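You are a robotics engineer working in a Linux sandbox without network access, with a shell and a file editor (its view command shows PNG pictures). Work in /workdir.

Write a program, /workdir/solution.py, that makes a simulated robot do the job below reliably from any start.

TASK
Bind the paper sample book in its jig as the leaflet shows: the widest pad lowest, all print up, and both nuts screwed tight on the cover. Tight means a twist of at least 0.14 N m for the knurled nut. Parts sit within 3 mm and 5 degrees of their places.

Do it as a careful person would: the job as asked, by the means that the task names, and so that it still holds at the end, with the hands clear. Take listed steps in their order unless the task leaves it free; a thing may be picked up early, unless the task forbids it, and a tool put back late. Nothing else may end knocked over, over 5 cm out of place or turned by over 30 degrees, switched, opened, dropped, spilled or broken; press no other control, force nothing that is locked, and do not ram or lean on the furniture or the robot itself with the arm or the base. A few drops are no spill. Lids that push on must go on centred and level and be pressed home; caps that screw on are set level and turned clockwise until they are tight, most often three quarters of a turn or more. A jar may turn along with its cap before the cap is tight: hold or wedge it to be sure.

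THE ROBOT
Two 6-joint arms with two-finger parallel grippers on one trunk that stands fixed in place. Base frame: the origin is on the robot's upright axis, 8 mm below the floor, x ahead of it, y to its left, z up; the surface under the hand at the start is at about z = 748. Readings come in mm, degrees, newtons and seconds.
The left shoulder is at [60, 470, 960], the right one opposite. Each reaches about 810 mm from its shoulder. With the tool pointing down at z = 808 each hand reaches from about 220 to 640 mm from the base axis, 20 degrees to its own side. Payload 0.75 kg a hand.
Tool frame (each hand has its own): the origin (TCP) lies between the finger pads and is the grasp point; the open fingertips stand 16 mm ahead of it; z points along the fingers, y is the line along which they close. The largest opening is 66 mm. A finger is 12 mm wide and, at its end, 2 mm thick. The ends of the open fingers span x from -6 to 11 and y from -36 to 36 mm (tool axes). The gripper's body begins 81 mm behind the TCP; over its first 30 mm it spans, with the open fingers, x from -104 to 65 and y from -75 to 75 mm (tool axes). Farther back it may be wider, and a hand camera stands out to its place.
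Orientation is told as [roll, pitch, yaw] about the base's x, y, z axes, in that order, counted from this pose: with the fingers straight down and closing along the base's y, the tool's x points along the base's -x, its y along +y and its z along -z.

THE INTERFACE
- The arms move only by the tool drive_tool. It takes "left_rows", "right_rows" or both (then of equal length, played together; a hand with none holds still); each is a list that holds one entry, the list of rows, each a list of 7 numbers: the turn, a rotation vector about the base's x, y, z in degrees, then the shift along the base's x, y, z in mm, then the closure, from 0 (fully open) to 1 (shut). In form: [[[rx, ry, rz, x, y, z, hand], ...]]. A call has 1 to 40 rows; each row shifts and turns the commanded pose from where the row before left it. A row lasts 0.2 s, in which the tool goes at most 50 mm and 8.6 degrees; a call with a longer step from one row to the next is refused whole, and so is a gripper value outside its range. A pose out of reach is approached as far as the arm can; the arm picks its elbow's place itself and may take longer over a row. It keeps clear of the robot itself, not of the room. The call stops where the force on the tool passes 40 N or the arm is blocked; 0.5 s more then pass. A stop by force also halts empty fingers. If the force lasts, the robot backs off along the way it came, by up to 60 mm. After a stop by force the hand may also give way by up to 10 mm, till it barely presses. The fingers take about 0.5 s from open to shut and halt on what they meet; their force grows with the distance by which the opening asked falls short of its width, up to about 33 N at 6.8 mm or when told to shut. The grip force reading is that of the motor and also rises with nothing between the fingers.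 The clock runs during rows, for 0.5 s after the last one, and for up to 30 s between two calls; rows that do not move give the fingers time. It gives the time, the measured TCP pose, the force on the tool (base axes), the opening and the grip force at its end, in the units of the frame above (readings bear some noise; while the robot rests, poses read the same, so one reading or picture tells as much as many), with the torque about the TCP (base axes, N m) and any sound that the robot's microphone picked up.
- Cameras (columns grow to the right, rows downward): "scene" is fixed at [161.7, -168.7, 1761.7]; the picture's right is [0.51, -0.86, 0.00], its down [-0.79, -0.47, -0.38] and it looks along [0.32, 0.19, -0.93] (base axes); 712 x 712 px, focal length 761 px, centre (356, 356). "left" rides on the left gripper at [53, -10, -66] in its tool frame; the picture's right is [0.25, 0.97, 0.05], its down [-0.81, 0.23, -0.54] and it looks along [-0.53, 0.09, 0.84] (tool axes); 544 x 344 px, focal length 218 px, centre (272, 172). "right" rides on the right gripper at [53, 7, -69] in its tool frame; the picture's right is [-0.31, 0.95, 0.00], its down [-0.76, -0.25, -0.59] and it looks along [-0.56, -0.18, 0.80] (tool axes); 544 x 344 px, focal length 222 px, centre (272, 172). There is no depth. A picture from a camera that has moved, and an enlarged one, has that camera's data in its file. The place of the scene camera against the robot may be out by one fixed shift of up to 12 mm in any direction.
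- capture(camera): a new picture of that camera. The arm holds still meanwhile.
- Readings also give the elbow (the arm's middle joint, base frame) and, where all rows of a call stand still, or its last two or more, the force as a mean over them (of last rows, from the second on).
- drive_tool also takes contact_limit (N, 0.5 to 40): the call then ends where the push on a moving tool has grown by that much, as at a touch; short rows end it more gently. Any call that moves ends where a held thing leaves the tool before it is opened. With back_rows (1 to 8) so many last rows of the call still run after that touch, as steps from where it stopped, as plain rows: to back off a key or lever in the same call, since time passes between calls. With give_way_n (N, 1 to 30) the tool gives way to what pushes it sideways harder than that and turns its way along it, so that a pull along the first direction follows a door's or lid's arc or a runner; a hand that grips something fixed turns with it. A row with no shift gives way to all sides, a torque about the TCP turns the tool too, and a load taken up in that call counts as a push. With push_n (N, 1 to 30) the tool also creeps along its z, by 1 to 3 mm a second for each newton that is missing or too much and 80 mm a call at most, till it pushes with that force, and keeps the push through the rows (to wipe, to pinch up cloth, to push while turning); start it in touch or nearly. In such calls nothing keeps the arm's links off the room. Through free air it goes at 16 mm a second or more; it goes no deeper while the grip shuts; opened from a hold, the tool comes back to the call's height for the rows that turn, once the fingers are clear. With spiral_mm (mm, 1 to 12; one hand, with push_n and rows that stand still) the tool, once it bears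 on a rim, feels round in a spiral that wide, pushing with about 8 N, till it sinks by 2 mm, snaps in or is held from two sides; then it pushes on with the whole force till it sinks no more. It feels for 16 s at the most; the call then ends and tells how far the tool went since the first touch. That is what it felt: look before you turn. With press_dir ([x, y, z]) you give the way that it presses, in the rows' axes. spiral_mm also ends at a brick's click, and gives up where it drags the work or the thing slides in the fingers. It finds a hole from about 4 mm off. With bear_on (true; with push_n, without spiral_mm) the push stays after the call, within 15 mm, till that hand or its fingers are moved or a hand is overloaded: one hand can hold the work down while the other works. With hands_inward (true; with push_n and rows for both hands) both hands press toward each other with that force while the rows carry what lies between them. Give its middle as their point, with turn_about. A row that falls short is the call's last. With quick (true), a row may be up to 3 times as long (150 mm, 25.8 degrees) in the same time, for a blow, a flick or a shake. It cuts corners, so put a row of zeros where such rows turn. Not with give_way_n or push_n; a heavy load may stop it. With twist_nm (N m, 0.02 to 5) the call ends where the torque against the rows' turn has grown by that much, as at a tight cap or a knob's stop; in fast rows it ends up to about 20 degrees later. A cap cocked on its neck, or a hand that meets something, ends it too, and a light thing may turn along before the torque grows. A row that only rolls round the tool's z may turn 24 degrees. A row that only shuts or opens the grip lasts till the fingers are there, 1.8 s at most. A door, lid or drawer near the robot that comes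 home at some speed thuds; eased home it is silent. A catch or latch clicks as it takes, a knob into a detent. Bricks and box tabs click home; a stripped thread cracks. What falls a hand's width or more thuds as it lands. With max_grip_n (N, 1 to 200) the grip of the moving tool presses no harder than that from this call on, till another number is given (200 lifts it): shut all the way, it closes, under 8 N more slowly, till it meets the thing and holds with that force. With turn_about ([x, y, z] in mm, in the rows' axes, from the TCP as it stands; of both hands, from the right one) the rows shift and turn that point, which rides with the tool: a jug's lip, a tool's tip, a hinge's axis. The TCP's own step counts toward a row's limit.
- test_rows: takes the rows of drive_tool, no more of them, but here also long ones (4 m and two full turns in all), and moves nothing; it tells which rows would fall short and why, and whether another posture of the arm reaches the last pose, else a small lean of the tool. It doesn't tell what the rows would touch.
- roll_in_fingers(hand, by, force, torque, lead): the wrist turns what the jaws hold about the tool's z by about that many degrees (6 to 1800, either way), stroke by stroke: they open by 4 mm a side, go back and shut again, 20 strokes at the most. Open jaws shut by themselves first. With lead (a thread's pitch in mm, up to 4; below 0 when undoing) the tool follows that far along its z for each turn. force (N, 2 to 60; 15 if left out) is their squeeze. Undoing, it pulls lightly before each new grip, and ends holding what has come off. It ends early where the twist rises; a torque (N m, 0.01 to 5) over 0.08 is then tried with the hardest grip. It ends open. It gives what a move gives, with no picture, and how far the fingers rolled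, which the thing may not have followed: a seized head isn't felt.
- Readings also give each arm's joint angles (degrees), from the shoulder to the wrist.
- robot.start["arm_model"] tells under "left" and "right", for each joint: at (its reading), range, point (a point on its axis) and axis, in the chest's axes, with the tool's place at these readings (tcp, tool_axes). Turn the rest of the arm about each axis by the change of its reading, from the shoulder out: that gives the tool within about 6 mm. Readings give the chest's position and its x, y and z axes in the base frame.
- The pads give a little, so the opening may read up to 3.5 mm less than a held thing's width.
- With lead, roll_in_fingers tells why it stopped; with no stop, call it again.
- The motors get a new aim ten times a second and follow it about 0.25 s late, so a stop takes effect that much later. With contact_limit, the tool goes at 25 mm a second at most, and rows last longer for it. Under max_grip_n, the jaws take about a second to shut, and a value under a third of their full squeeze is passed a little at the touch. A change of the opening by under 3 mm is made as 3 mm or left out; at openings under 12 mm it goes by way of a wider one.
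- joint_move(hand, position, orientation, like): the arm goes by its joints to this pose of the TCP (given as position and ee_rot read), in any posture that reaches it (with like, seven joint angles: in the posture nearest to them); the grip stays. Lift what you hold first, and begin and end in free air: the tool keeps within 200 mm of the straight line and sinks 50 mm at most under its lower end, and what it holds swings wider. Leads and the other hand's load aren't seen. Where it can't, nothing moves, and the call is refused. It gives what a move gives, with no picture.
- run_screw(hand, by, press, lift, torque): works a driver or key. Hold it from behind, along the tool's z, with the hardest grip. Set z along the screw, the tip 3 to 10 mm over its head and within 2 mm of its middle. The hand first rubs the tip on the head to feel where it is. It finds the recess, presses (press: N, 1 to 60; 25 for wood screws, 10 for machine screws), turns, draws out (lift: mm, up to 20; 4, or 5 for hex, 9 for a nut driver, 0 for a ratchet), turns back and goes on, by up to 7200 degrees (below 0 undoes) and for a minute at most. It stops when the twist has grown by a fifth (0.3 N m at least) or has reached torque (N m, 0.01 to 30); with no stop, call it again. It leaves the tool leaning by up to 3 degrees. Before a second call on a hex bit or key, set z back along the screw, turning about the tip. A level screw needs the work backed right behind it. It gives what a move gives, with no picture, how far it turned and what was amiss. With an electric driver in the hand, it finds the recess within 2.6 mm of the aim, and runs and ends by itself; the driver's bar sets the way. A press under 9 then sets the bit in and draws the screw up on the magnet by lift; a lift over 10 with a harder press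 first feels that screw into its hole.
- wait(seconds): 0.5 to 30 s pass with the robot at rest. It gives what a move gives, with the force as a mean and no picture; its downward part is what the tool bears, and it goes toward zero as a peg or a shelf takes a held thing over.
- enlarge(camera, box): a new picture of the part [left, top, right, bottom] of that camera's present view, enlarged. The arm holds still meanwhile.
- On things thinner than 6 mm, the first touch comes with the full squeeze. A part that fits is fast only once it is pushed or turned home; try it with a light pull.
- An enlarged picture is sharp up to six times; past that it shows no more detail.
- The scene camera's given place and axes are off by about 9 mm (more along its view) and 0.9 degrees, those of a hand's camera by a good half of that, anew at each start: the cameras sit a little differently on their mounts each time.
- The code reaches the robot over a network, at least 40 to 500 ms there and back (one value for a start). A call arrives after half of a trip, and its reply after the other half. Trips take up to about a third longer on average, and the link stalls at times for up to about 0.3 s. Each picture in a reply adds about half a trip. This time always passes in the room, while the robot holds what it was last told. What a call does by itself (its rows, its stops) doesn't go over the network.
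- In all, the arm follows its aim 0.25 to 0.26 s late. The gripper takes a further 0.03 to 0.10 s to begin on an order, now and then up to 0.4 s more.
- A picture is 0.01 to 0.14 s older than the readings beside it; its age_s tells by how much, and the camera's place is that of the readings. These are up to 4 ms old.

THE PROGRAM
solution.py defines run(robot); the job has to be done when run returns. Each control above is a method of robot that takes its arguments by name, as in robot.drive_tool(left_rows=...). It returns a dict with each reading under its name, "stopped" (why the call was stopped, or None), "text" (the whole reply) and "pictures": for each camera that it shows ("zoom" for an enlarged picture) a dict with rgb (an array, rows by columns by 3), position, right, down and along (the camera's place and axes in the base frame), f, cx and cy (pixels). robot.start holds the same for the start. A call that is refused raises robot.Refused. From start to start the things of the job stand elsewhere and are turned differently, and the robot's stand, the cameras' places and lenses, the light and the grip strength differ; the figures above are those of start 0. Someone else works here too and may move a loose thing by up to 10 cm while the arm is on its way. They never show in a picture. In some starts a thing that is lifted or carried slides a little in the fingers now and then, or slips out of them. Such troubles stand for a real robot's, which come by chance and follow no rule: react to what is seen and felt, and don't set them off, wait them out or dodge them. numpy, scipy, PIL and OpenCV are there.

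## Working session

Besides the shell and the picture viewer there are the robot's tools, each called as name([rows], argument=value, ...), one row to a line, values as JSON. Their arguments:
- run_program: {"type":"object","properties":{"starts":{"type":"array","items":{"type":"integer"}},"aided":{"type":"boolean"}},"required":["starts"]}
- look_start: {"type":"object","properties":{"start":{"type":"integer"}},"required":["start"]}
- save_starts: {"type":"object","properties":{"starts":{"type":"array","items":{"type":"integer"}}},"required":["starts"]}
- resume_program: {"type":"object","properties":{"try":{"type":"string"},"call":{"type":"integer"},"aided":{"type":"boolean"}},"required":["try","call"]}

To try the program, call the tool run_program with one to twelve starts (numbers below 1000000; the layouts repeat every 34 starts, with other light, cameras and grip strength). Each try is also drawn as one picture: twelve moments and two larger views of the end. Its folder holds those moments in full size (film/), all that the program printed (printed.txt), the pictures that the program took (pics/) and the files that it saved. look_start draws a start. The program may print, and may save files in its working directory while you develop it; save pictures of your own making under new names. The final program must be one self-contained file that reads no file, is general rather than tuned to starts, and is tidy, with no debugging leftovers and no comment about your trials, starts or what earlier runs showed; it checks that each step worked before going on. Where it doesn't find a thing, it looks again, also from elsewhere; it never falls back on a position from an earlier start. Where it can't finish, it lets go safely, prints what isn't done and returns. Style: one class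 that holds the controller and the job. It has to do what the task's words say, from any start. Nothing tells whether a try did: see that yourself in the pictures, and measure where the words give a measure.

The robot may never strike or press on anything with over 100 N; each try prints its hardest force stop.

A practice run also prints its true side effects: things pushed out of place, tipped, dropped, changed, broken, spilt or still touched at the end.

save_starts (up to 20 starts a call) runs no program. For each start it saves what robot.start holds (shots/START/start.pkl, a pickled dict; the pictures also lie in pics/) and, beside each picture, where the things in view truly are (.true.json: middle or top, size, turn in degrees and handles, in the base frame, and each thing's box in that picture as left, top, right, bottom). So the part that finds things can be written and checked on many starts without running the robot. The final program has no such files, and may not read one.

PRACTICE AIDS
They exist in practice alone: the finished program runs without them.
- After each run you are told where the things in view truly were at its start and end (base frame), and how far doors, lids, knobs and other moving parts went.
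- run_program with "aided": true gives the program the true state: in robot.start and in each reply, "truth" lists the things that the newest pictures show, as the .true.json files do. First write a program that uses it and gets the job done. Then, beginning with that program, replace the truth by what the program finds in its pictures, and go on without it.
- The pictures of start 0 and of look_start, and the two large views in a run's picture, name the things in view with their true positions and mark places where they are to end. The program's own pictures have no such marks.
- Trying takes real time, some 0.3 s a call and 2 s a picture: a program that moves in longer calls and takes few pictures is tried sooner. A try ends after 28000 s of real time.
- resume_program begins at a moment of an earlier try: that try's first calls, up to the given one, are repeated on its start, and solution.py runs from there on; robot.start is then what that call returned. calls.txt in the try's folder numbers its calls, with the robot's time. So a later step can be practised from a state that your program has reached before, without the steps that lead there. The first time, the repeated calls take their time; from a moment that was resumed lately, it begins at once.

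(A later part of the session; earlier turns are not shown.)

```bash
cd /workdir && ls && wc -l src/*.py && ls runs | tail -12
```

```text
L
build.sh
core.py
ed.py
exp
mont.py
pics
plot.py
rec.py
replay.py
runs
shots
solution.py
src
start0
tools_truth.py
tr.py
truth.py
  119 src/a_head.py
  208 src/b_arm.py
  190 src/c_see.py
   87 src/d_fit.py
  153 src/e_cal.py
  199 src/f_pick.py
  145 src/g_bind.py
   36 src/h_job.py
 1137 total
024_start2
025_start7
026_start7
027_start7
028_start7
029_start7
030_start1
030_start10
030_start2
030_start4
030_start5
030_start6
```

```bash
cd /workdir && cat src/a_head.py src/b_arm.py
```

```text
"""Binds the paper sample book: four pads and the cover go over the posts, two nuts hold them.

The arms' readings are off by degrees, so each arm is first calibrated against the jig with its own
camera. Things are found by colour and measured by fitting their edges. Poses are 4 x 4 matrices;
lengths are in mm and angles in degrees.
"""
from functools import partial
from itertools import product
from types import SimpleNamespace as Record

import cv2
import numpy as np
from numpy.linalg import inv, norm
from scipy import ndimage
from scipy.spatial.transform import Rotation

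X, Y, Z = np.eye(3)

# The arm.
UPPER_ARM, ELBOW_OFFSET, FOREARM, HAND = 300.0, 60.0, 300.0, 199.7
JOINT_LOW = np.array([-100, -80, 30, -150, 15, -171])
JOINT_HIGH = np.array([100, 66, 165, 150, 122, 171])
PARKED = np.array([-10.0, -25, 105, 0, 95, 0])
FULL_OPENING = 66.0
FRICTION = 2.5  # The upward force that a freely sinking hand reads.
FINGERTIP = np.array([3.4, 0, 16])
# By how much a joint's reading passes its command when it has turned backward, and forward.
TRAIL = np.array([[0.2, 2.9, 0.8, 0.2, 0.25, 0.15], [-0.15, 0.25, 0.05, -0.2, -0.25, -0.15]])
STIFFNESS = np.array([750, 4600, 4000, 180, 650, 180])  # N mm for each degree.
# How far the joints' readings, the arm's base and the camera's mount may be off.
CALIBRATION_DOUBT = np.array([[1, 1, 1, 2, 2, 2], [1, 1, 1, 0.1, 0.1, 0.1], [0.8, 0.8, 1, 0.3, 0.3, 0.2]])

# The things at full size; their common scale is measured. A thing's frame lies in the middle of its
# lower face, x along it and y toward the edge with the holes. The jig's lies in its upper face.
PLATE = (230.0, 100.0, 8.0)
BOARD = (160.0, 56.0, 4.0)
POST_X, POST_Y, POST_TOP, POST_RADIUS = 55.0, 17.0, 56.0, 2.5
HOLE_INSET, HOLE_RADIUS, NUT_BORE, NUT_HEAD = 11.0, 3.25, 2.8, 10.0
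SIZES = {"blue": (160.0, 56.0, 10.0), "green": (160.0, 50.0, 10.0), "yellow": (160.0, 44.0, 10.0),
         "pink": (160.0, 38.0, 10.0), "dark": (160.0, 32.0, 4.0), "brass": (22.0, 22.0, 14.0)}
NAMES = {"blue": "blue pad", "green": "green pad", "yellow": "yellow pad", "pink": "pink pad",
         "dark": "front cover", "brass": "nut"}
LEAFLET_LEAN = 30.0

PITCH, YAW_STEP = 0.8, 5
PRESS = 7.0  # N; it keeps the book down in the jig while a nut is turned.
# The nuts need 0.14 N m; the wrist's friction adds about 0.04 to a reading.
SEATING_TWIST, FIRM_TWIST, FIRM_READINGS = 0.1, 0.2, 4
CARRY_HEIGHT, REGRASP_COST = 45.0, 2.0

# Redness, yellowness and lightness against the table's (logarithms), and how much each may differ.
TINTS = {"table": ((0, 0, -0.08), (0.07, 0.09, 0.25)),
         "blue": ((-0.08, -0.14, 0.40), (0.10, 0.10, 0.17)),
         "green": ((-0.18, 0.36, 0.23), (0.11, 0.15, 0.30)),
         "yellow": ((0.19, 0.95, 0.36), (0.10, 0.28, 0.25)),
         "pink": ((0.48, 0.24, 0.44), (0.14, 0.15, 0.30)),
         "dark": ((0.13, 0.20, -0.62), (0.10, 0.12, 0.30)),
         "brass": ((0.35, 1.35, -0.45), (0.15, 0.45, 0.5)),
         "wood": ((0.37, 0.72, 0.02), (0.14, 0.25, 0.30)),
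         "white": ((0.15, 0.25, 0.68), (0.12, 0.15, 0.28))}

# The map of the table: its first cell, its cells' size and their number.
MAP_ORIGIN, MAP_CELL, MAP_SHAPE = np.array([130.0, -620.0]), 2.0, (360, 620)
UNSEEN = 9.0
FAINT = (0.12, 0.35)


def pose(shift=(0, 0, 0), turn=(0, 0, 0)):
    """The pose with this origin and this rotation vector."""
    matrix = np.eye(4)
    matrix[:3, :3] = cv2.Rodrigues(np.radians(np.asarray(turn, float)))[0]
    matrix[:3, 3] = shift
    return matrix


def turned(axis, angle):
    return pose(turn=axis * angle)


def from_vector(vector):
    return pose(vector[:3], vector[3:])


def to_vector(matrix):
    return np.r_[matrix[:3, 3], Rotation.from_matrix(matrix[:3, :3]).as_rotvec(degrees=True)]


def apply(matrix, points):
    return np.asarray(points) @ matrix[:3, :3].T + matrix[:3, 3]


def unit(vectors):
    return vectors / np.maximum(norm(vectors, axis=-1, keepdims=True), 1e-9)


def grid(*axes):
    return np.array(list(product(*axes)), float)


def edge(start, end, inward, count, side=(0, 0, 0)):
    """Samples of an edge, each four points: on it, along it, inside it, and at its side's foot."""
    points = np.linspace(start, end, count)
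    along = 0.1 * unit(points[-1] - points[0])
    return np.stack([points, points + along, points + inward, points + side], 1)


# In the tool's frame: corners around one shut finger, and points on the gripper's body and the wrist.
FINGER = np.vstack([grid((-2.5, 9.5), (-1, 3.5), (17,)), grid((-17, 18.5), (3, 21), (-25,)),
                    grid((-28, 29), (6, 34), (-58,)), grid((-28, 29), (6, 34), (-80,))])
BODY = np.vstack([grid(np.linspace(-28, 28, 5), np.linspace(-68, 68, 9), (-58,)),
                  grid((-30, 0, 30), np.linspace(-75, 75, 11), (-81, -130)),
                  grid((40, 52, 65), np.linspace(-40, 40, 7), (-66, -100)),
                  grid(np.linspace(-104, -40, 6), np.linspace(-32, 32, 6), (-97,)),
                  grid((-120,), (-32, 0, 32), (-123, -145)), grid((-45, 45), (-45, 45), (-170, -230))])


class BookBinder:
    """Controls both arms and does the job."""

    def __init__(self, robot):
        self.robot = robot
        self.arms = [self.new_arm("left", -1), self.new_arm("right", 1)]
        self.scale = 0.96
        self.table = 742.0
        self.jig = self.leaflet = None
        self.sightings = []
        self.cast = np.zeros(3)
        self.stack = BOARD[2]
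        self.map = np.full(MAP_SHAPE + (3,), UNSEEN, np.float32)
        self.cells = MAP_ORIGIN + MAP_CELL * np.moveaxis(np.indices(MAP_SHAPE), 0, -1)

    def new_arm(self, name, side):
        start = self.robot.start
        picture = start["pictures"][name]
        arm = Record(name=name, side=side, shoulder=np.array([60.0, -470 * side, 960]),
                     offsets=np.zeros(6), base=np.eye(4), mount_error=np.eye(4), finger_fit=np.eye(4),
                     mount=inv(self.read_pose(start, name)) @ self.picture_pose(picture),
                     closure=0.0, parked=False, held=None, table_tint=None)
        self.read(arm, start)
        arm.command = arm.joints - TRAIL.mean(0)
        arm.wide = self.new_view(arm, picture)
        return arm

    # ---- The arms' geometry ----

    @staticmethod
    def read_pose(reply, name):
        tool = pose(reply[name + "_position"])
        tool[:3, :3] = Rotation.from_euler("xyz", reply[name + "_ee_rot"], degrees=True).as_matrix()
        return tool @ turned(Y, 180)

    def read(self, arm, reply):
        tool = self.read_pose(reply, arm.name)
        arm.joints, arm.opening = self.inverse(arm, tool), reply[arm.name + "_opening"]
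        arm.force, arm.torque = reply[arm.name + "_force"][2], -tool[:3, 2] @ reply[arm.name + "_torque"]

    @staticmethod
    def forward(arm, joints):
        """The tool's pose as the robot reckons it from these joint angles."""
        waist, shoulder, elbow, forearm, wrist, roll = joints
        return (pose(arm.shoulder, Z * arm.side * waist) @ turned(Y, shoulder)
                @ pose((ELBOW_OFFSET, 0, UPPER_ARM), Y * (elbow - 90))
                @ pose(X * FOREARM, X * arm.side * forearm) @ turned(Y, wrist)
                @ turned(X, arm.side * roll) @ pose(X * HAND, Y * 90))

    @staticmethod
    def inverse(arm, tool):
        """Undoes forward; for a pose out of reach the elbow comes out straight."""
        wrist = tool[:3, 3] - HAND * tool[:3, 2] - arm.shoulder
        span, upper = norm(wrist), np.hypot(UPPER_ARM, ELBOW_OFFSET)
        crook = np.arctan2(ELBOW_OFFSET, UPPER_ARM)
        bend, lift = np.arccos(np.clip([(span ** 2 - upper ** 2 - FOREARM ** 2) / (2 * upper * FOREARM),
                                        (span ** 2 + upper ** 2 - FOREARM ** 2) / (2 * upper * span)], -1, 1))
        waist, shoulder, elbow = np.degrees([np.arctan2(wrist[1], wrist[0]),
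                                             np.arccos(wrist[2] / span) - lift - crook, bend + crook])
        rest = turned(Y, 90 - shoulder - elbow) @ turned(Z, -waist) @ tool
        return np.r_[arm.side * waist, shoulder, elbow,
                     np.degrees([arm.side * np.arctan2(rest[1, 2], -rest[2, 2]), np.arccos(rest[0, 2]),
                                 arm.side * np.arctan2(rest[0, 1], -rest[0, 0])])]

    def tool(self, arm, joints=None):
        """The tool's true pose at these readings, or now."""
        return arm.base @ self.forward(arm, (arm.joints if joints is None else joints) + arm.offsets)

    def solve(self, arm, tool):
        """The readings at which the tool truly has this pose."""
        return self.inverse(arm, inv(arm.base) @ tool) - arm.offsets

    def strain(self, arm, tool):
        """A cost that grows toward the joints' limits and is infinite past them."""
        joints = self.solve(arm, tool)
        room = np.minimum(joints - JOINT_LOW, JOINT_HIGH - joints)
        return np.exp(-room / [5, 4, 10, 20, 8, 5]).sum() if room.min() > 0 else np.inf

    # ---- Keeping clear ----

    def clearance(self, points):
        """How far the points keep above the table's things, and how far from the leaflet."""
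        level = np.where(np.abs(points[:, 1]) > 520, 125.0, 22.0)
        if self.jig is not None:
            local = apply(inv(self.jig), points) / self.scale
            on_book = (np.abs(local[:, :2]) < (88, 36)).all(1)
            at_post = np.hypot(np.abs(local[:, 0]) - POST_X, local[:, 1] - POST_Y) < 14
            level[on_book] = (PLATE[2] + max(self.stack, 12)) * self.scale
            level[at_post] = (PLATE[2] + POST_TOP + 6) * self.scale
        return (points[:, 2] - self.table - level).min(), self.leaflet_gap(points).min()

    def leaflet_gap(self, points):
        if self.leaflet is None:
            return 545 + 0.55 * (points[..., 2] - self.table) - points[..., 0]
        across, back, up = np.moveaxis(apply(inv(self.leaflet.pose), points), -1, 0)
        lean = np.radians(LEAFLET_LEAN)
        return np.max([np.abs(across) - self.leaflet.width / 2, up - self.leaflet.height,
                       up * np.sin(lean) - back * np.cos(lean)], 0)

    def route(self, arm, start, goal, height):
        """Joint angles from start to goal that keep the hand and its load over height and off the leaflet."""
        tips = grid((-1, 10), (-36, 36), (16,))
        if arm.held:
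            tips = np.vstack([tips, apply(arm.held.pose, self.outline(arm.held.kind))])
        count = int(np.abs((goal - start) / [4, 4, 5, 6, 6, 7]).max()) + 3
        tools = [self.tool(arm, joints) for joints in np.linspace(start, goal, count)]
        needs = np.zeros((count, 3))
        for need, tool in zip(needs, tools):
            body, ends = apply(tool, BODY), apply(tool, tips)
            need[2] = max(0, self.table + height - ends[:, 2].min(), 15 - self.clearance(body)[0],
                          12 - self.clearance(ends)[0])
            while need[0] < 250 and self.leaflet_gap(np.vstack([body, ends]) + need * [-1, 0, 1]).min() < 15:
                need[0] += 5
        apart = np.abs(np.subtract.outer(np.arange(count), np.arange(count)))
        needs = (needs[None] - 12 * np.maximum(apart - 1, 0)[..., None]).max(1) * [-1, 0, 1]
        path = [self.solve(arm, pose(need) @ tool) for need, tool in zip(needs, tools)]
        path = np.unwrap([start] + path, period=360, axis=0)[1:]
        return list(np.clip(path, JOINT_LOW - 3, JOINT_HIGH + 3)) + [goal]

    # ---- Moving ----

    def drive(self, arm, commands, speed=220.0, **options):
        """Sends the arm through these joint commands; tells whether nothing stopped it."""
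        rows, joints, ahead = [], arm.command, list(commands)[::-1]
        while ahead:
            start, end = self.forward(arm, joints), self.forward(arm, ahead[-1])
            turn, shift = to_vector(end @ inv(start))[3:], end[:3, 3] - start[:3, 3]
            count = np.ceil(max(norm(shift) / (0.2 * speed), norm(turn) / 8.4))
            if count > 1:
                ahead.append(joints + (ahead[-1] - joints) / count)
            else:
                joints = ahead.pop()
                rows.append((np.r_[turn, shift, arm.closure].tolist(), joints))
        rows += [([0.0] * 6 + [arm.closure], joints)] * 2
        for first in range(0, len(rows), 40):
            batch, steps = zip(*rows[first:first + 40])
            reply = self.robot.drive_tool(**{arm.name + "_rows": [list(batch)]}, **options)
            self.read(arm, reply)
            arm.command = steps[-1]
            if reply["stopped"] or "out of reach" in reply["text"]:
                arm.command = arm.joints - TRAIL[1]
                return False
        return True

    def follow(self, arm, path, press=0.0, **options):
        """Leads the readings along a path, commanding each joint ahead by as much as it trails or gives."""
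        path = np.array(path)
        forward = 0.5 + 0.5 * np.clip(np.diff([arm.joints, *path], axis=0) / 0.15, -1, 1)
        if press:
            forward[:, 1] = np.minimum(2 * forward[:, 1], 1)
        trail = (1 - forward) * TRAIL[0] + forward * TRAIL[1]
        if press:
            levers = [[(self.tool(arm, joints + turn) - self.tool(arm, joints))[2, 3] for turn in np.eye(6)]
                      for joints in path]
            return self.drive(arm, path - trail - press * np.degrees(levers) / STIFFNESS, **options)
        free = self.drive(arm, [arm.joints - 0.7 * trail[0] - 0.3 * TRAIL.mean(0), *(path - trail)], **options)
        arm.command = (arm.command + self.slack_command(arm)) / 2
        return free

    @staticmethod
    def slack_command(arm):
        """The command nearest to the present one that leaves a free arm at its readings."""
        return np.clip(arm.command, arm.joints - TRAIL[0], arm.joints - TRAIL[1])

    def line(self, arm, goal, speed=100.0, **options):
        """Moves the tool straight to a pose."""
        start = self.tool(arm)
        change = to_vector(inv(start) @ goal)
        count = int(max(norm(change[:3]) / 20, norm(change[3:]) / 6)) + 1
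        path = [self.solve(arm, start @ from_vector(change * (k + 1) / count)) for k in range(count)]
        path = np.unwrap([arm.joints] + path, period=360, axis=0)[1:]
        return self.follow(arm, np.clip(path, JOINT_LOW - [3, 3, 12, 3, 3, 3], JOINT_HIGH + 3), speed=speed, **options)

    def lower(self, arm, goal, step=3.0, press=5.0):
        """Goes on down to a pose in steps that undo the drift; gives the height that is left.

        It ends early where the tool presses with about that force, or falls far behind its command.
        """
        height, behind, free = (self.tool(arm) - goal)[2, 3], 0.0, True
        while height > 0.5 and free and behind < 3 * press and (behind < 2 or arm.force < FRICTION + press):
            down = min(step, height + 1)
            here, ahead = (self.solve(arm, pose(Z * level) @ goal) for level in (height, height - down))
            command = arm.command + ahead - here + 0.5 * (here - arm.joints)
            if ahead[1] > here[1]:
                command[1] = max(command[1], min(ahead[1], arm.joints[1] + 0.3) - 3 * TRAIL[1, 1])
            free = self.drive(arm, [command])
            height, before = (self.tool(arm) - goal)[2, 3], height
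            behind = max(0.0, behind + down + height - before)
        return height

    def travel(self, arm, goal, height=90.0):
        """Moves the tool through free air to a pose, once the other arm is out of the way."""
        for other in self.arms:
            if other is not arm:
                self.park(other)
        arm.parked = False
        return self.cross(arm, self.solve(arm, goal), height)

    def cross(self, arm, joints, height):
        return self.follow(arm, self.route(arm, arm.joints, joints, height))

    def park(self, arm):
        if not arm.parked:
            arm.parked = self.cross(arm, PARKED, 160.0) or self.cross(arm, PARKED, 160.0)

    def spread(self, arm, opening):
        """Opens or shuts the fingers, after taking back the part of the command that only presses."""
        self.drive(arm, [(3 * self.slack_command(arm) + arm.joints - TRAIL.mean(0)) / 4])
        arm.closure = float(np.clip(1 - opening / FULL_OPENING, 0, 1))
        self.drive(arm, [])
```

```bash
cd /workdir && cat src/c_see.py src/d_fit.py
```

```text
    # ---- Pictures ----

    @staticmethod
    def picture_pose(picture):
        axes = np.transpose([picture["right"], picture["down"], picture["along"]])
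        return pose(picture["position"], Rotation.from_matrix(axes).as_rotvec(degrees=True))

    def new_view(self, arm, picture):
        view = Record(arm=arm, rgb=np.asarray(picture["rgb"], np.float32), focal=picture["f"],
                      centre=np.array([picture["cx"], picture["cy"]]) - 0.5,
                      joints=self.inverse(arm, self.picture_pose(picture) @ inv(arm.mount)))
        view.free = np.zeros(view.rgb.shape[:2], np.uint8)
        view.free[3:-3, 3:-3] = 1
        return view

    def camera(self, view):
        """The true pose of the camera that took this view."""
        return self.tool(view.arm, view.joints) @ view.arm.mount @ view.arm.mount_error

    def look(self, arm, points=None, margin=12):
        """Takes a picture, enlarged on the points if any are given, and masks the fingers in it."""
        mount = arm.mount @ arm.mount_error
        if points is None:
            picture = self.robot.capture(camera=arm.name)["pictures"][arm.name]
        else:
            spots = self.pixels(arm.wide, apply(inv(self.tool(arm) @ mount), points))
            size = np.array(arm.wide.free.shape[::-1])
            low = np.clip(spots.min(0) - margin, 0, size - 50)
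            high = np.clip(spots.max(0) + margin, low + 50, size)
            box = [int(value) for value in (*low, *high)]
            picture = self.robot.enlarge(camera=arm.name, box=box)["pictures"]["zoom"]
        view = self.new_view(arm, picture)
        arm.joints = view.joints
        for side in (-1, 1):
            self.blank(view, view.free, apply(inv(mount), (FINGER + Y * arm.opening / 2) * [1, side, 1]))
        return view

    def blank(self, view, mask, corners):
        """Clears the mask where the convex body with these corners (camera's frame) shows."""
        steps = np.linspace(0, 1, 12)[:, None, None, None]
        points = (corners[None] * steps + corners[:, None] * (1 - steps)).reshape(-1, 3)
        spots = self.pixels(view, points[points[:, 2] > 4])
        if len(spots) > 2:
            cv2.fillConvexPoly(mask, cv2.convexHull(np.clip(spots, -2e4, 2e4).astype(np.int32)), 0)

    def viewpoints(self, arm, points, distance):
        """Costs and poses of the tool from which its camera sees the points past the open fingers."""
        target = points.mean(0)
        aims = [turned(Y, angle) @ pose(-arm.mount[:3, 3] * [1, share, 1])
                for angle in (18, 26, 34) for share in (0.3, -0.8)]
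        lenses = inv(aims @ arm.mount @ arm.mount_error)
        found = []
        for lean, heading, yaw in product((0, 15, 30), range(0, 360, 45), range(0, 360, 30)):
            if heading and not lean:
                continue
            sight = pose(target, apply(turned(Z, heading), Y * lean)) @ pose(Z * distance, Z * yaw) @ turned(Y, 180)
            spots = self.pixels(arm.wide, np.array([apply(lens, points) for lens in lenses @ inv(sight)]))
            hidden = 1 - np.minimum(self.sample(arm.window, spots) / 15, 1).mean(1)
            tool = sight @ aims[hidden.argmin()]
            cost = self.strain(arm, tool) + 6 * hidden.min()
            if cost < 1.3 and min(self.clearance(apply(tool, BODY))) > 35:
                found.append((cost + (lean / 30) ** 2, tool))
        if not found:
            raise RuntimeError("there is no place to look from")
        return found

    def visit(self, arm, points, distance, unlike=(), like=None):
        """Brings the camera over the points, by a short way and from another side than these views."""
        target = points.mean(0)
        like = arm.joints if like is None else like
        sides = [unit(self.camera(view)[:3, 3] - target) for view in unlike]

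        def cost(choice):
            side = unit((choice[1] @ arm.mount)[:3, 3] - target)
            return (choice[0] + norm(self.solve(arm, choice[1]) - like) / 100
                    + sum(8 * max(0, 0.45 - norm(side - other)) for other in sides))

        self.travel(arm, min(self.viewpoints(arm, points, distance), key=cost)[1])

    # ---- The map of the table ----

    @staticmethod
    def tint(rgb):
        return np.log(rgb + 6) @ np.array([[1, 0.5, 1 / 3], [-1, 0.5, 1 / 3], [0, -1, 1 / 3]], np.float32)

    def likeness(self, tints, kind):
        middle, spread = TINTS[kind]
        unlike = (tints - middle - self.cast * (kind != "table")) / spread
        return (1 / (1 + (np.square(unlike).sum(-1) / 2.5) ** 3)).astype(np.float32)

    def chart(self, view, slant=1.25):
        """Lays a picture flat on the map, leaving out what the leaflet and the book hide."""
        camera = self.camera(view)
        free = view.free.copy()
        if self.leaflet:
            half, height = self.leaflet.width / 2 + 4, self.leaflet.height
            profile = ((-2, 0), (height * np.tan(np.radians(LEAFLET_LEAN)) - 10, height), (0.75 * height, 0))
            corners = [(x, y, z) for x in (-half, half) for y, z in profile]
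            self.blank(view, free, apply(inv(camera) @ self.leaflet.pose, corners))
        if self.leaflet:
            top = self.stack if self.stack < 46 else POST_TOP + 12
            corners = grid((-82, 82), (-30, 30), (0, top)) * self.scale
            self.blank(view, free, apply(inv(camera) @ self.jig, corners))
        ground = np.dstack([self.cells, np.full(MAP_SHAPE, self.table + 9)])
        spots = self.pixels(view, apply(inv(camera), ground))
        rays = ground - camera[:3, 3]
        seen = ((self.sample(free, spots, cv2.INTER_NEAREST) > 0) & (rays @ camera[:3, 2] > 20)
                & (norm(rays[..., :2], axis=2) < -slant * rays[..., 2]))
        tints = self.tint(self.sample(cv2.GaussianBlur(view.rgb, (0, 0), 0.6), spots))
        bare = tints[seen & (np.abs(self.cells - (450, 0)) < (170, 450)).all(2)]
        table = view.arm.table_tint
        if table is None:
            table = view.arm.table_tint = np.median(bare[bare[:, 1] <= np.percentile(bare[:, 1], 60)], 0)
        bare = bare[(np.abs(bare - table) < (0.07, 0.07, 0.6)).all(1)]
        if len(bare) > 500:
            table = np.median(bare, 0)
        self.map[seen] = tints[seen] - table
        return seen

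    def spot(self, kind, near=None, reach=0.0, count=1):
        """The scores and poses of the places on the map that look most like a thing."""
        likeness = self.likeness(self.map, kind)
        if kind == "brass":
            likeness = 0.4 * likeness + 0.6 * (1 - self.likeness(self.map, "table"))
        half = np.array(SIZES.get(kind, PLATE)[:2]) * self.scale / 2
        span = int((norm(half) + 10) / MAP_CELL)
        around = MAP_CELL * np.moveaxis(np.mgrid[-span:span + 1, -span:span + 1], 0, -1)
        yaws = {"wood": range(-108, -71, 3), "brass": (0,)}.get(kind, range(0, 180, 5))
        scores = []
        for yaw in yaws:
            local = np.abs(around @ turned(Z, yaw)[:2, :2])
            outside = norm(local, axis=2) - half[0] if kind == "brass" else (local - half).max(2)
            inside, rim = outside < -1, (outside > 3) & (outside < 10)
            if kind == "wood":
                inside, rim = inside & (outside > -20), rim | (local < (65, 20)).all(2)
            scores.append(cv2.filter2D(likeness, -1, inside / inside.sum() - rim / rim.sum()))
        score, best = np.max(scores, 0), np.argmax(scores, 0)
        score[np.abs(self.cells[..., 1]) > 520] = -1
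        if self.leaflet:
            score[(self.cells - self.jig[:2, 3]) @ self.jig[:2, 1] < -185] = -1
        if near is not None:
            score[norm(self.cells - near[:2], axis=2) > reach] = -1
        found = []
        for _ in range(count):
            cell = np.unravel_index(score.argmax(), MAP_SHAPE)
            found.append((score[cell], pose((*self.cells[cell], self.table), Z * yaws[best[cell]])))
            score[norm(self.cells - self.cells[cell], axis=2) < half[0] + 8] = -1
        return found

    def survey(self, offset=0.0):
        """Maps the table with both hands' cameras; the first time, also finds the leaflet."""
        views = []
        for arm in sorted(self.arms, key=lambda arm: arm.parked):
            for x, y, closure in ((430, 130, 1), (270, 130, 1), (270, 330, 1), (500, 370, 1), (570, 380, 0)):
                arm.closure = closure
                self.travel(arm, pose((x - offset, -arm.side * (y + offset), self.table + 280), Y * 180))
                views.append(self.look(arm))
        views.sort(key=lambda view: self.camera(view)[0, 3])
        if self.leaflet is None:
            self.find_leaflet(views)
        self.map[:] = UNSEEN
        for slant, view in product((1.4, 0.8), views):
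            self.chart(view, slant)

    def find_leaflet(self, views):
        """The leaflet stands where a long, straight, white border begins behind the jig."""
        behind = (np.abs(self.cells - self.jig[:2, 3] - (190, 0)) < (100, 370)).all(2)
        white, tints = np.zeros(MAP_SHAPE, bool), []
        for view in views:
            paper = self.chart(view) & behind & (self.likeness(self.map, "white") > 0.4)
            white |= ndimage.binary_opening(paper, np.ones((2, 4)))
            tints.append(self.map[paper])
        columns = np.flatnonzero(white.any(0))
        border = self.cells[white.argmax(0)[columns], columns]
        best = np.zeros(len(border), bool)
        for yaw in np.radians(np.arange(-15, 15, 0.5)):
            depth = border @ (np.cos(yaw), np.sin(yaw))
            level = np.abs(np.subtract.outer(depth, depth)) < 4
            best = max([best, *level], key=np.count_nonzero)
        runs = np.split(border[best], np.flatnonzero(np.diff(border[best, 1]) > 170) + 1)
        border = max(runs, key=len)
        if len(border) * MAP_CELL < 200:
            raise RuntimeError("the leaflet was not found")
        line = np.polyfit(border[:, 1], border[:, 0], 1)
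        ends = np.array([(np.polyval(line, y), y, self.table) for y in border[[2, -3], 1]])
        width = max(norm(ends[1] - ends[0]) + 4, 395)
        self.leaflet = Record(pose=pose(ends.mean(0), Z * (-90 - np.degrees(np.arctan(line[0])))),
                              width=width, height=0.65 * width)
        self.cast = (np.median(np.vstack(tints), 0) - TINTS["white"][0]) * (1, 1, 0)

    # ---- Fitting edges ----

    @staticmethod
    def pixels(view, points):
        """Where points of the camera's frame lie in its picture."""
        return points[..., :2] / np.maximum(points[..., 2:], 1) * view.focal + view.centre

    @staticmethod
    def sample(image, pixels, method=cv2.INTER_LINEAR):
        pixels = np.clip(pixels, -9999, 9999).astype(np.float32)
        values = cv2.remap(image, pixels.reshape(len(pixels), -1, 2), None, method)
        return values.reshape(pixels.shape[:-1] + image.shape[2:])

    def match_edges(self, view, place, samples, reach, colour=None):
        """Seeks each sample's edge within reach; gives its point, pixel, normal and success."""
        seen = apply(place, samples)
        spots = self.pixels(view, seen)
        free = self.sample(view.free, spots, cv2.INTER_NEAREST).all(1)
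        if free.sum() < 4:
            return np.zeros((0, 8))
        on, ahead, inside, foot = spots[free].transpose(1, 0, 2)
        along = unit(ahead - on)
        normal = along[:, ::-1] * [1, -1]
        normal *= np.sign(((on - inside) * normal).sum(1))[:, None]
        side = np.maximum(((foot - on) * normal).sum(1), 0)[:, None]
        span = max(reach * view.focal / np.median(seen[free, 0, 2]), 2.0)
        step = max(span / 24, 0.5)
        count = int(span / step)
        offsets = np.arange(-count - 4, count + 5) * step

        def profile(start):
            line = start[:, None] + normal[:, None] * offsets[:, None]
            return sum(self.sample(view.rgb, line + k * along[:, None], cv2.INTER_CUBIC)
                       for k in (-1, 0, 1)) / 3

        def rise(values):
            return (values[:, 5:-3] + values[:, 6:-2] - values[:, 2:-6] - values[:, 3:-5]) / 2

        if colour is None:
            own = sum(self.sample(view.rgb, inside + k * along) for k in (-2, 0, 2))[:, None] / 3
            colour = np.median(own, 0)
            if reach <= 4:
                colour = colour * np.clip(own.sum(2, keepdims=True) / max(colour.sum(), 1), 0.6, 1.8)
        unlike = norm(profile(on) - colour, axis=2)
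        lower = (side > 0) * norm(rise(profile(on + side * normal)), axis=2)
        score = (np.sqrt(np.maximum(rise(unlike), 0)) + 0.8 * np.sqrt(lower)) ** 2
        score /= 1 + (unlike[:, :-8] / (15 + 0.2 * norm(colour, axis=-1))) ** 4
        offsets = offsets[4:-4]
        best = 1 + np.argmax((score * np.exp(-0.35 * (offsets / span) ** 2))[:, 1:-1], 1)
        before, peak, after = (score[np.arange(len(on)), best + k] for k in (-1, 0, 1))
        between = np.clip((after - before) / np.maximum(4 * peak - 2 * before - 2 * after, 1e-6), -1, 1)
        found = on + normal * (offsets[best] + step * between)[:, None]
        good = (peak > np.where(side[:, 0] > 0, 14, 7)) & (self.sample(view.free, found + 2 * normal, cv2.INTER_NEAREST) > 0)
        return np.c_[samples[free, 0], found, normal, good]

    def fit(self, model, guess, doubt, views, reaches, start=None, colour=None):
        """Fits a model's edges to (view, camera pose) pairs; doubt is the guess's uncertainty."""
        place = guess if start is None else start
        prior = np.diag(1 / np.square(doubt, dtype=float))
        for reach in reaches:
            matches = []
            for view, camera in views:
                local = inv(camera) @ place
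                matches.append(np.vstack([self.match_edges(view, local, samples, reach, colour)
                                          for samples in model(inv(local)[:3, 3]) if len(samples)]))
            for _ in range(4):
                information, gradient, hits = np.zeros((6, 6)), np.zeros(6), []
                for (view, camera), match in zip(views, matches):
                    local = inv(camera) @ place
                    points, found, normal, good = np.split(match, [3, 5, 7], 1)
                    seen = apply(local, points)
                    density = view.focal / np.maximum(seen[:, 2], 1)
                    miss = ((found - self.pixels(view, seen)) * normal).sum(1)
                    slope = np.c_[normal, -(normal * seen[:, :2]).sum(1) / seen[:, 2]]
                    slope = density[:, None] * slope @ local[:3, :3]
                    slope = np.c_[slope, np.radians(np.cross(points, slope))]
                    noise = np.maximum(0.4, 0.15 * reach * density)
                    weight = good[:, 0] / (noise ** 2 + miss ** 2)
                    information += slope.T @ (weight[:, None] * slope)
                    gradient += slope.T @ (weight * miss)
                    hits.append(good[:, 0] * (np.abs(miss) < 2.5 * noise))
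                gradient -= prior @ to_vector(inv(guess) @ place)
                place = place @ from_vector(np.linalg.solve(information + prior, gradient))
        hits = np.concatenate(hits)
        return Record(pose=place, information=information, hits=hits.sum(),
                      share=hits.sum() / max(len(hits), 1))
```

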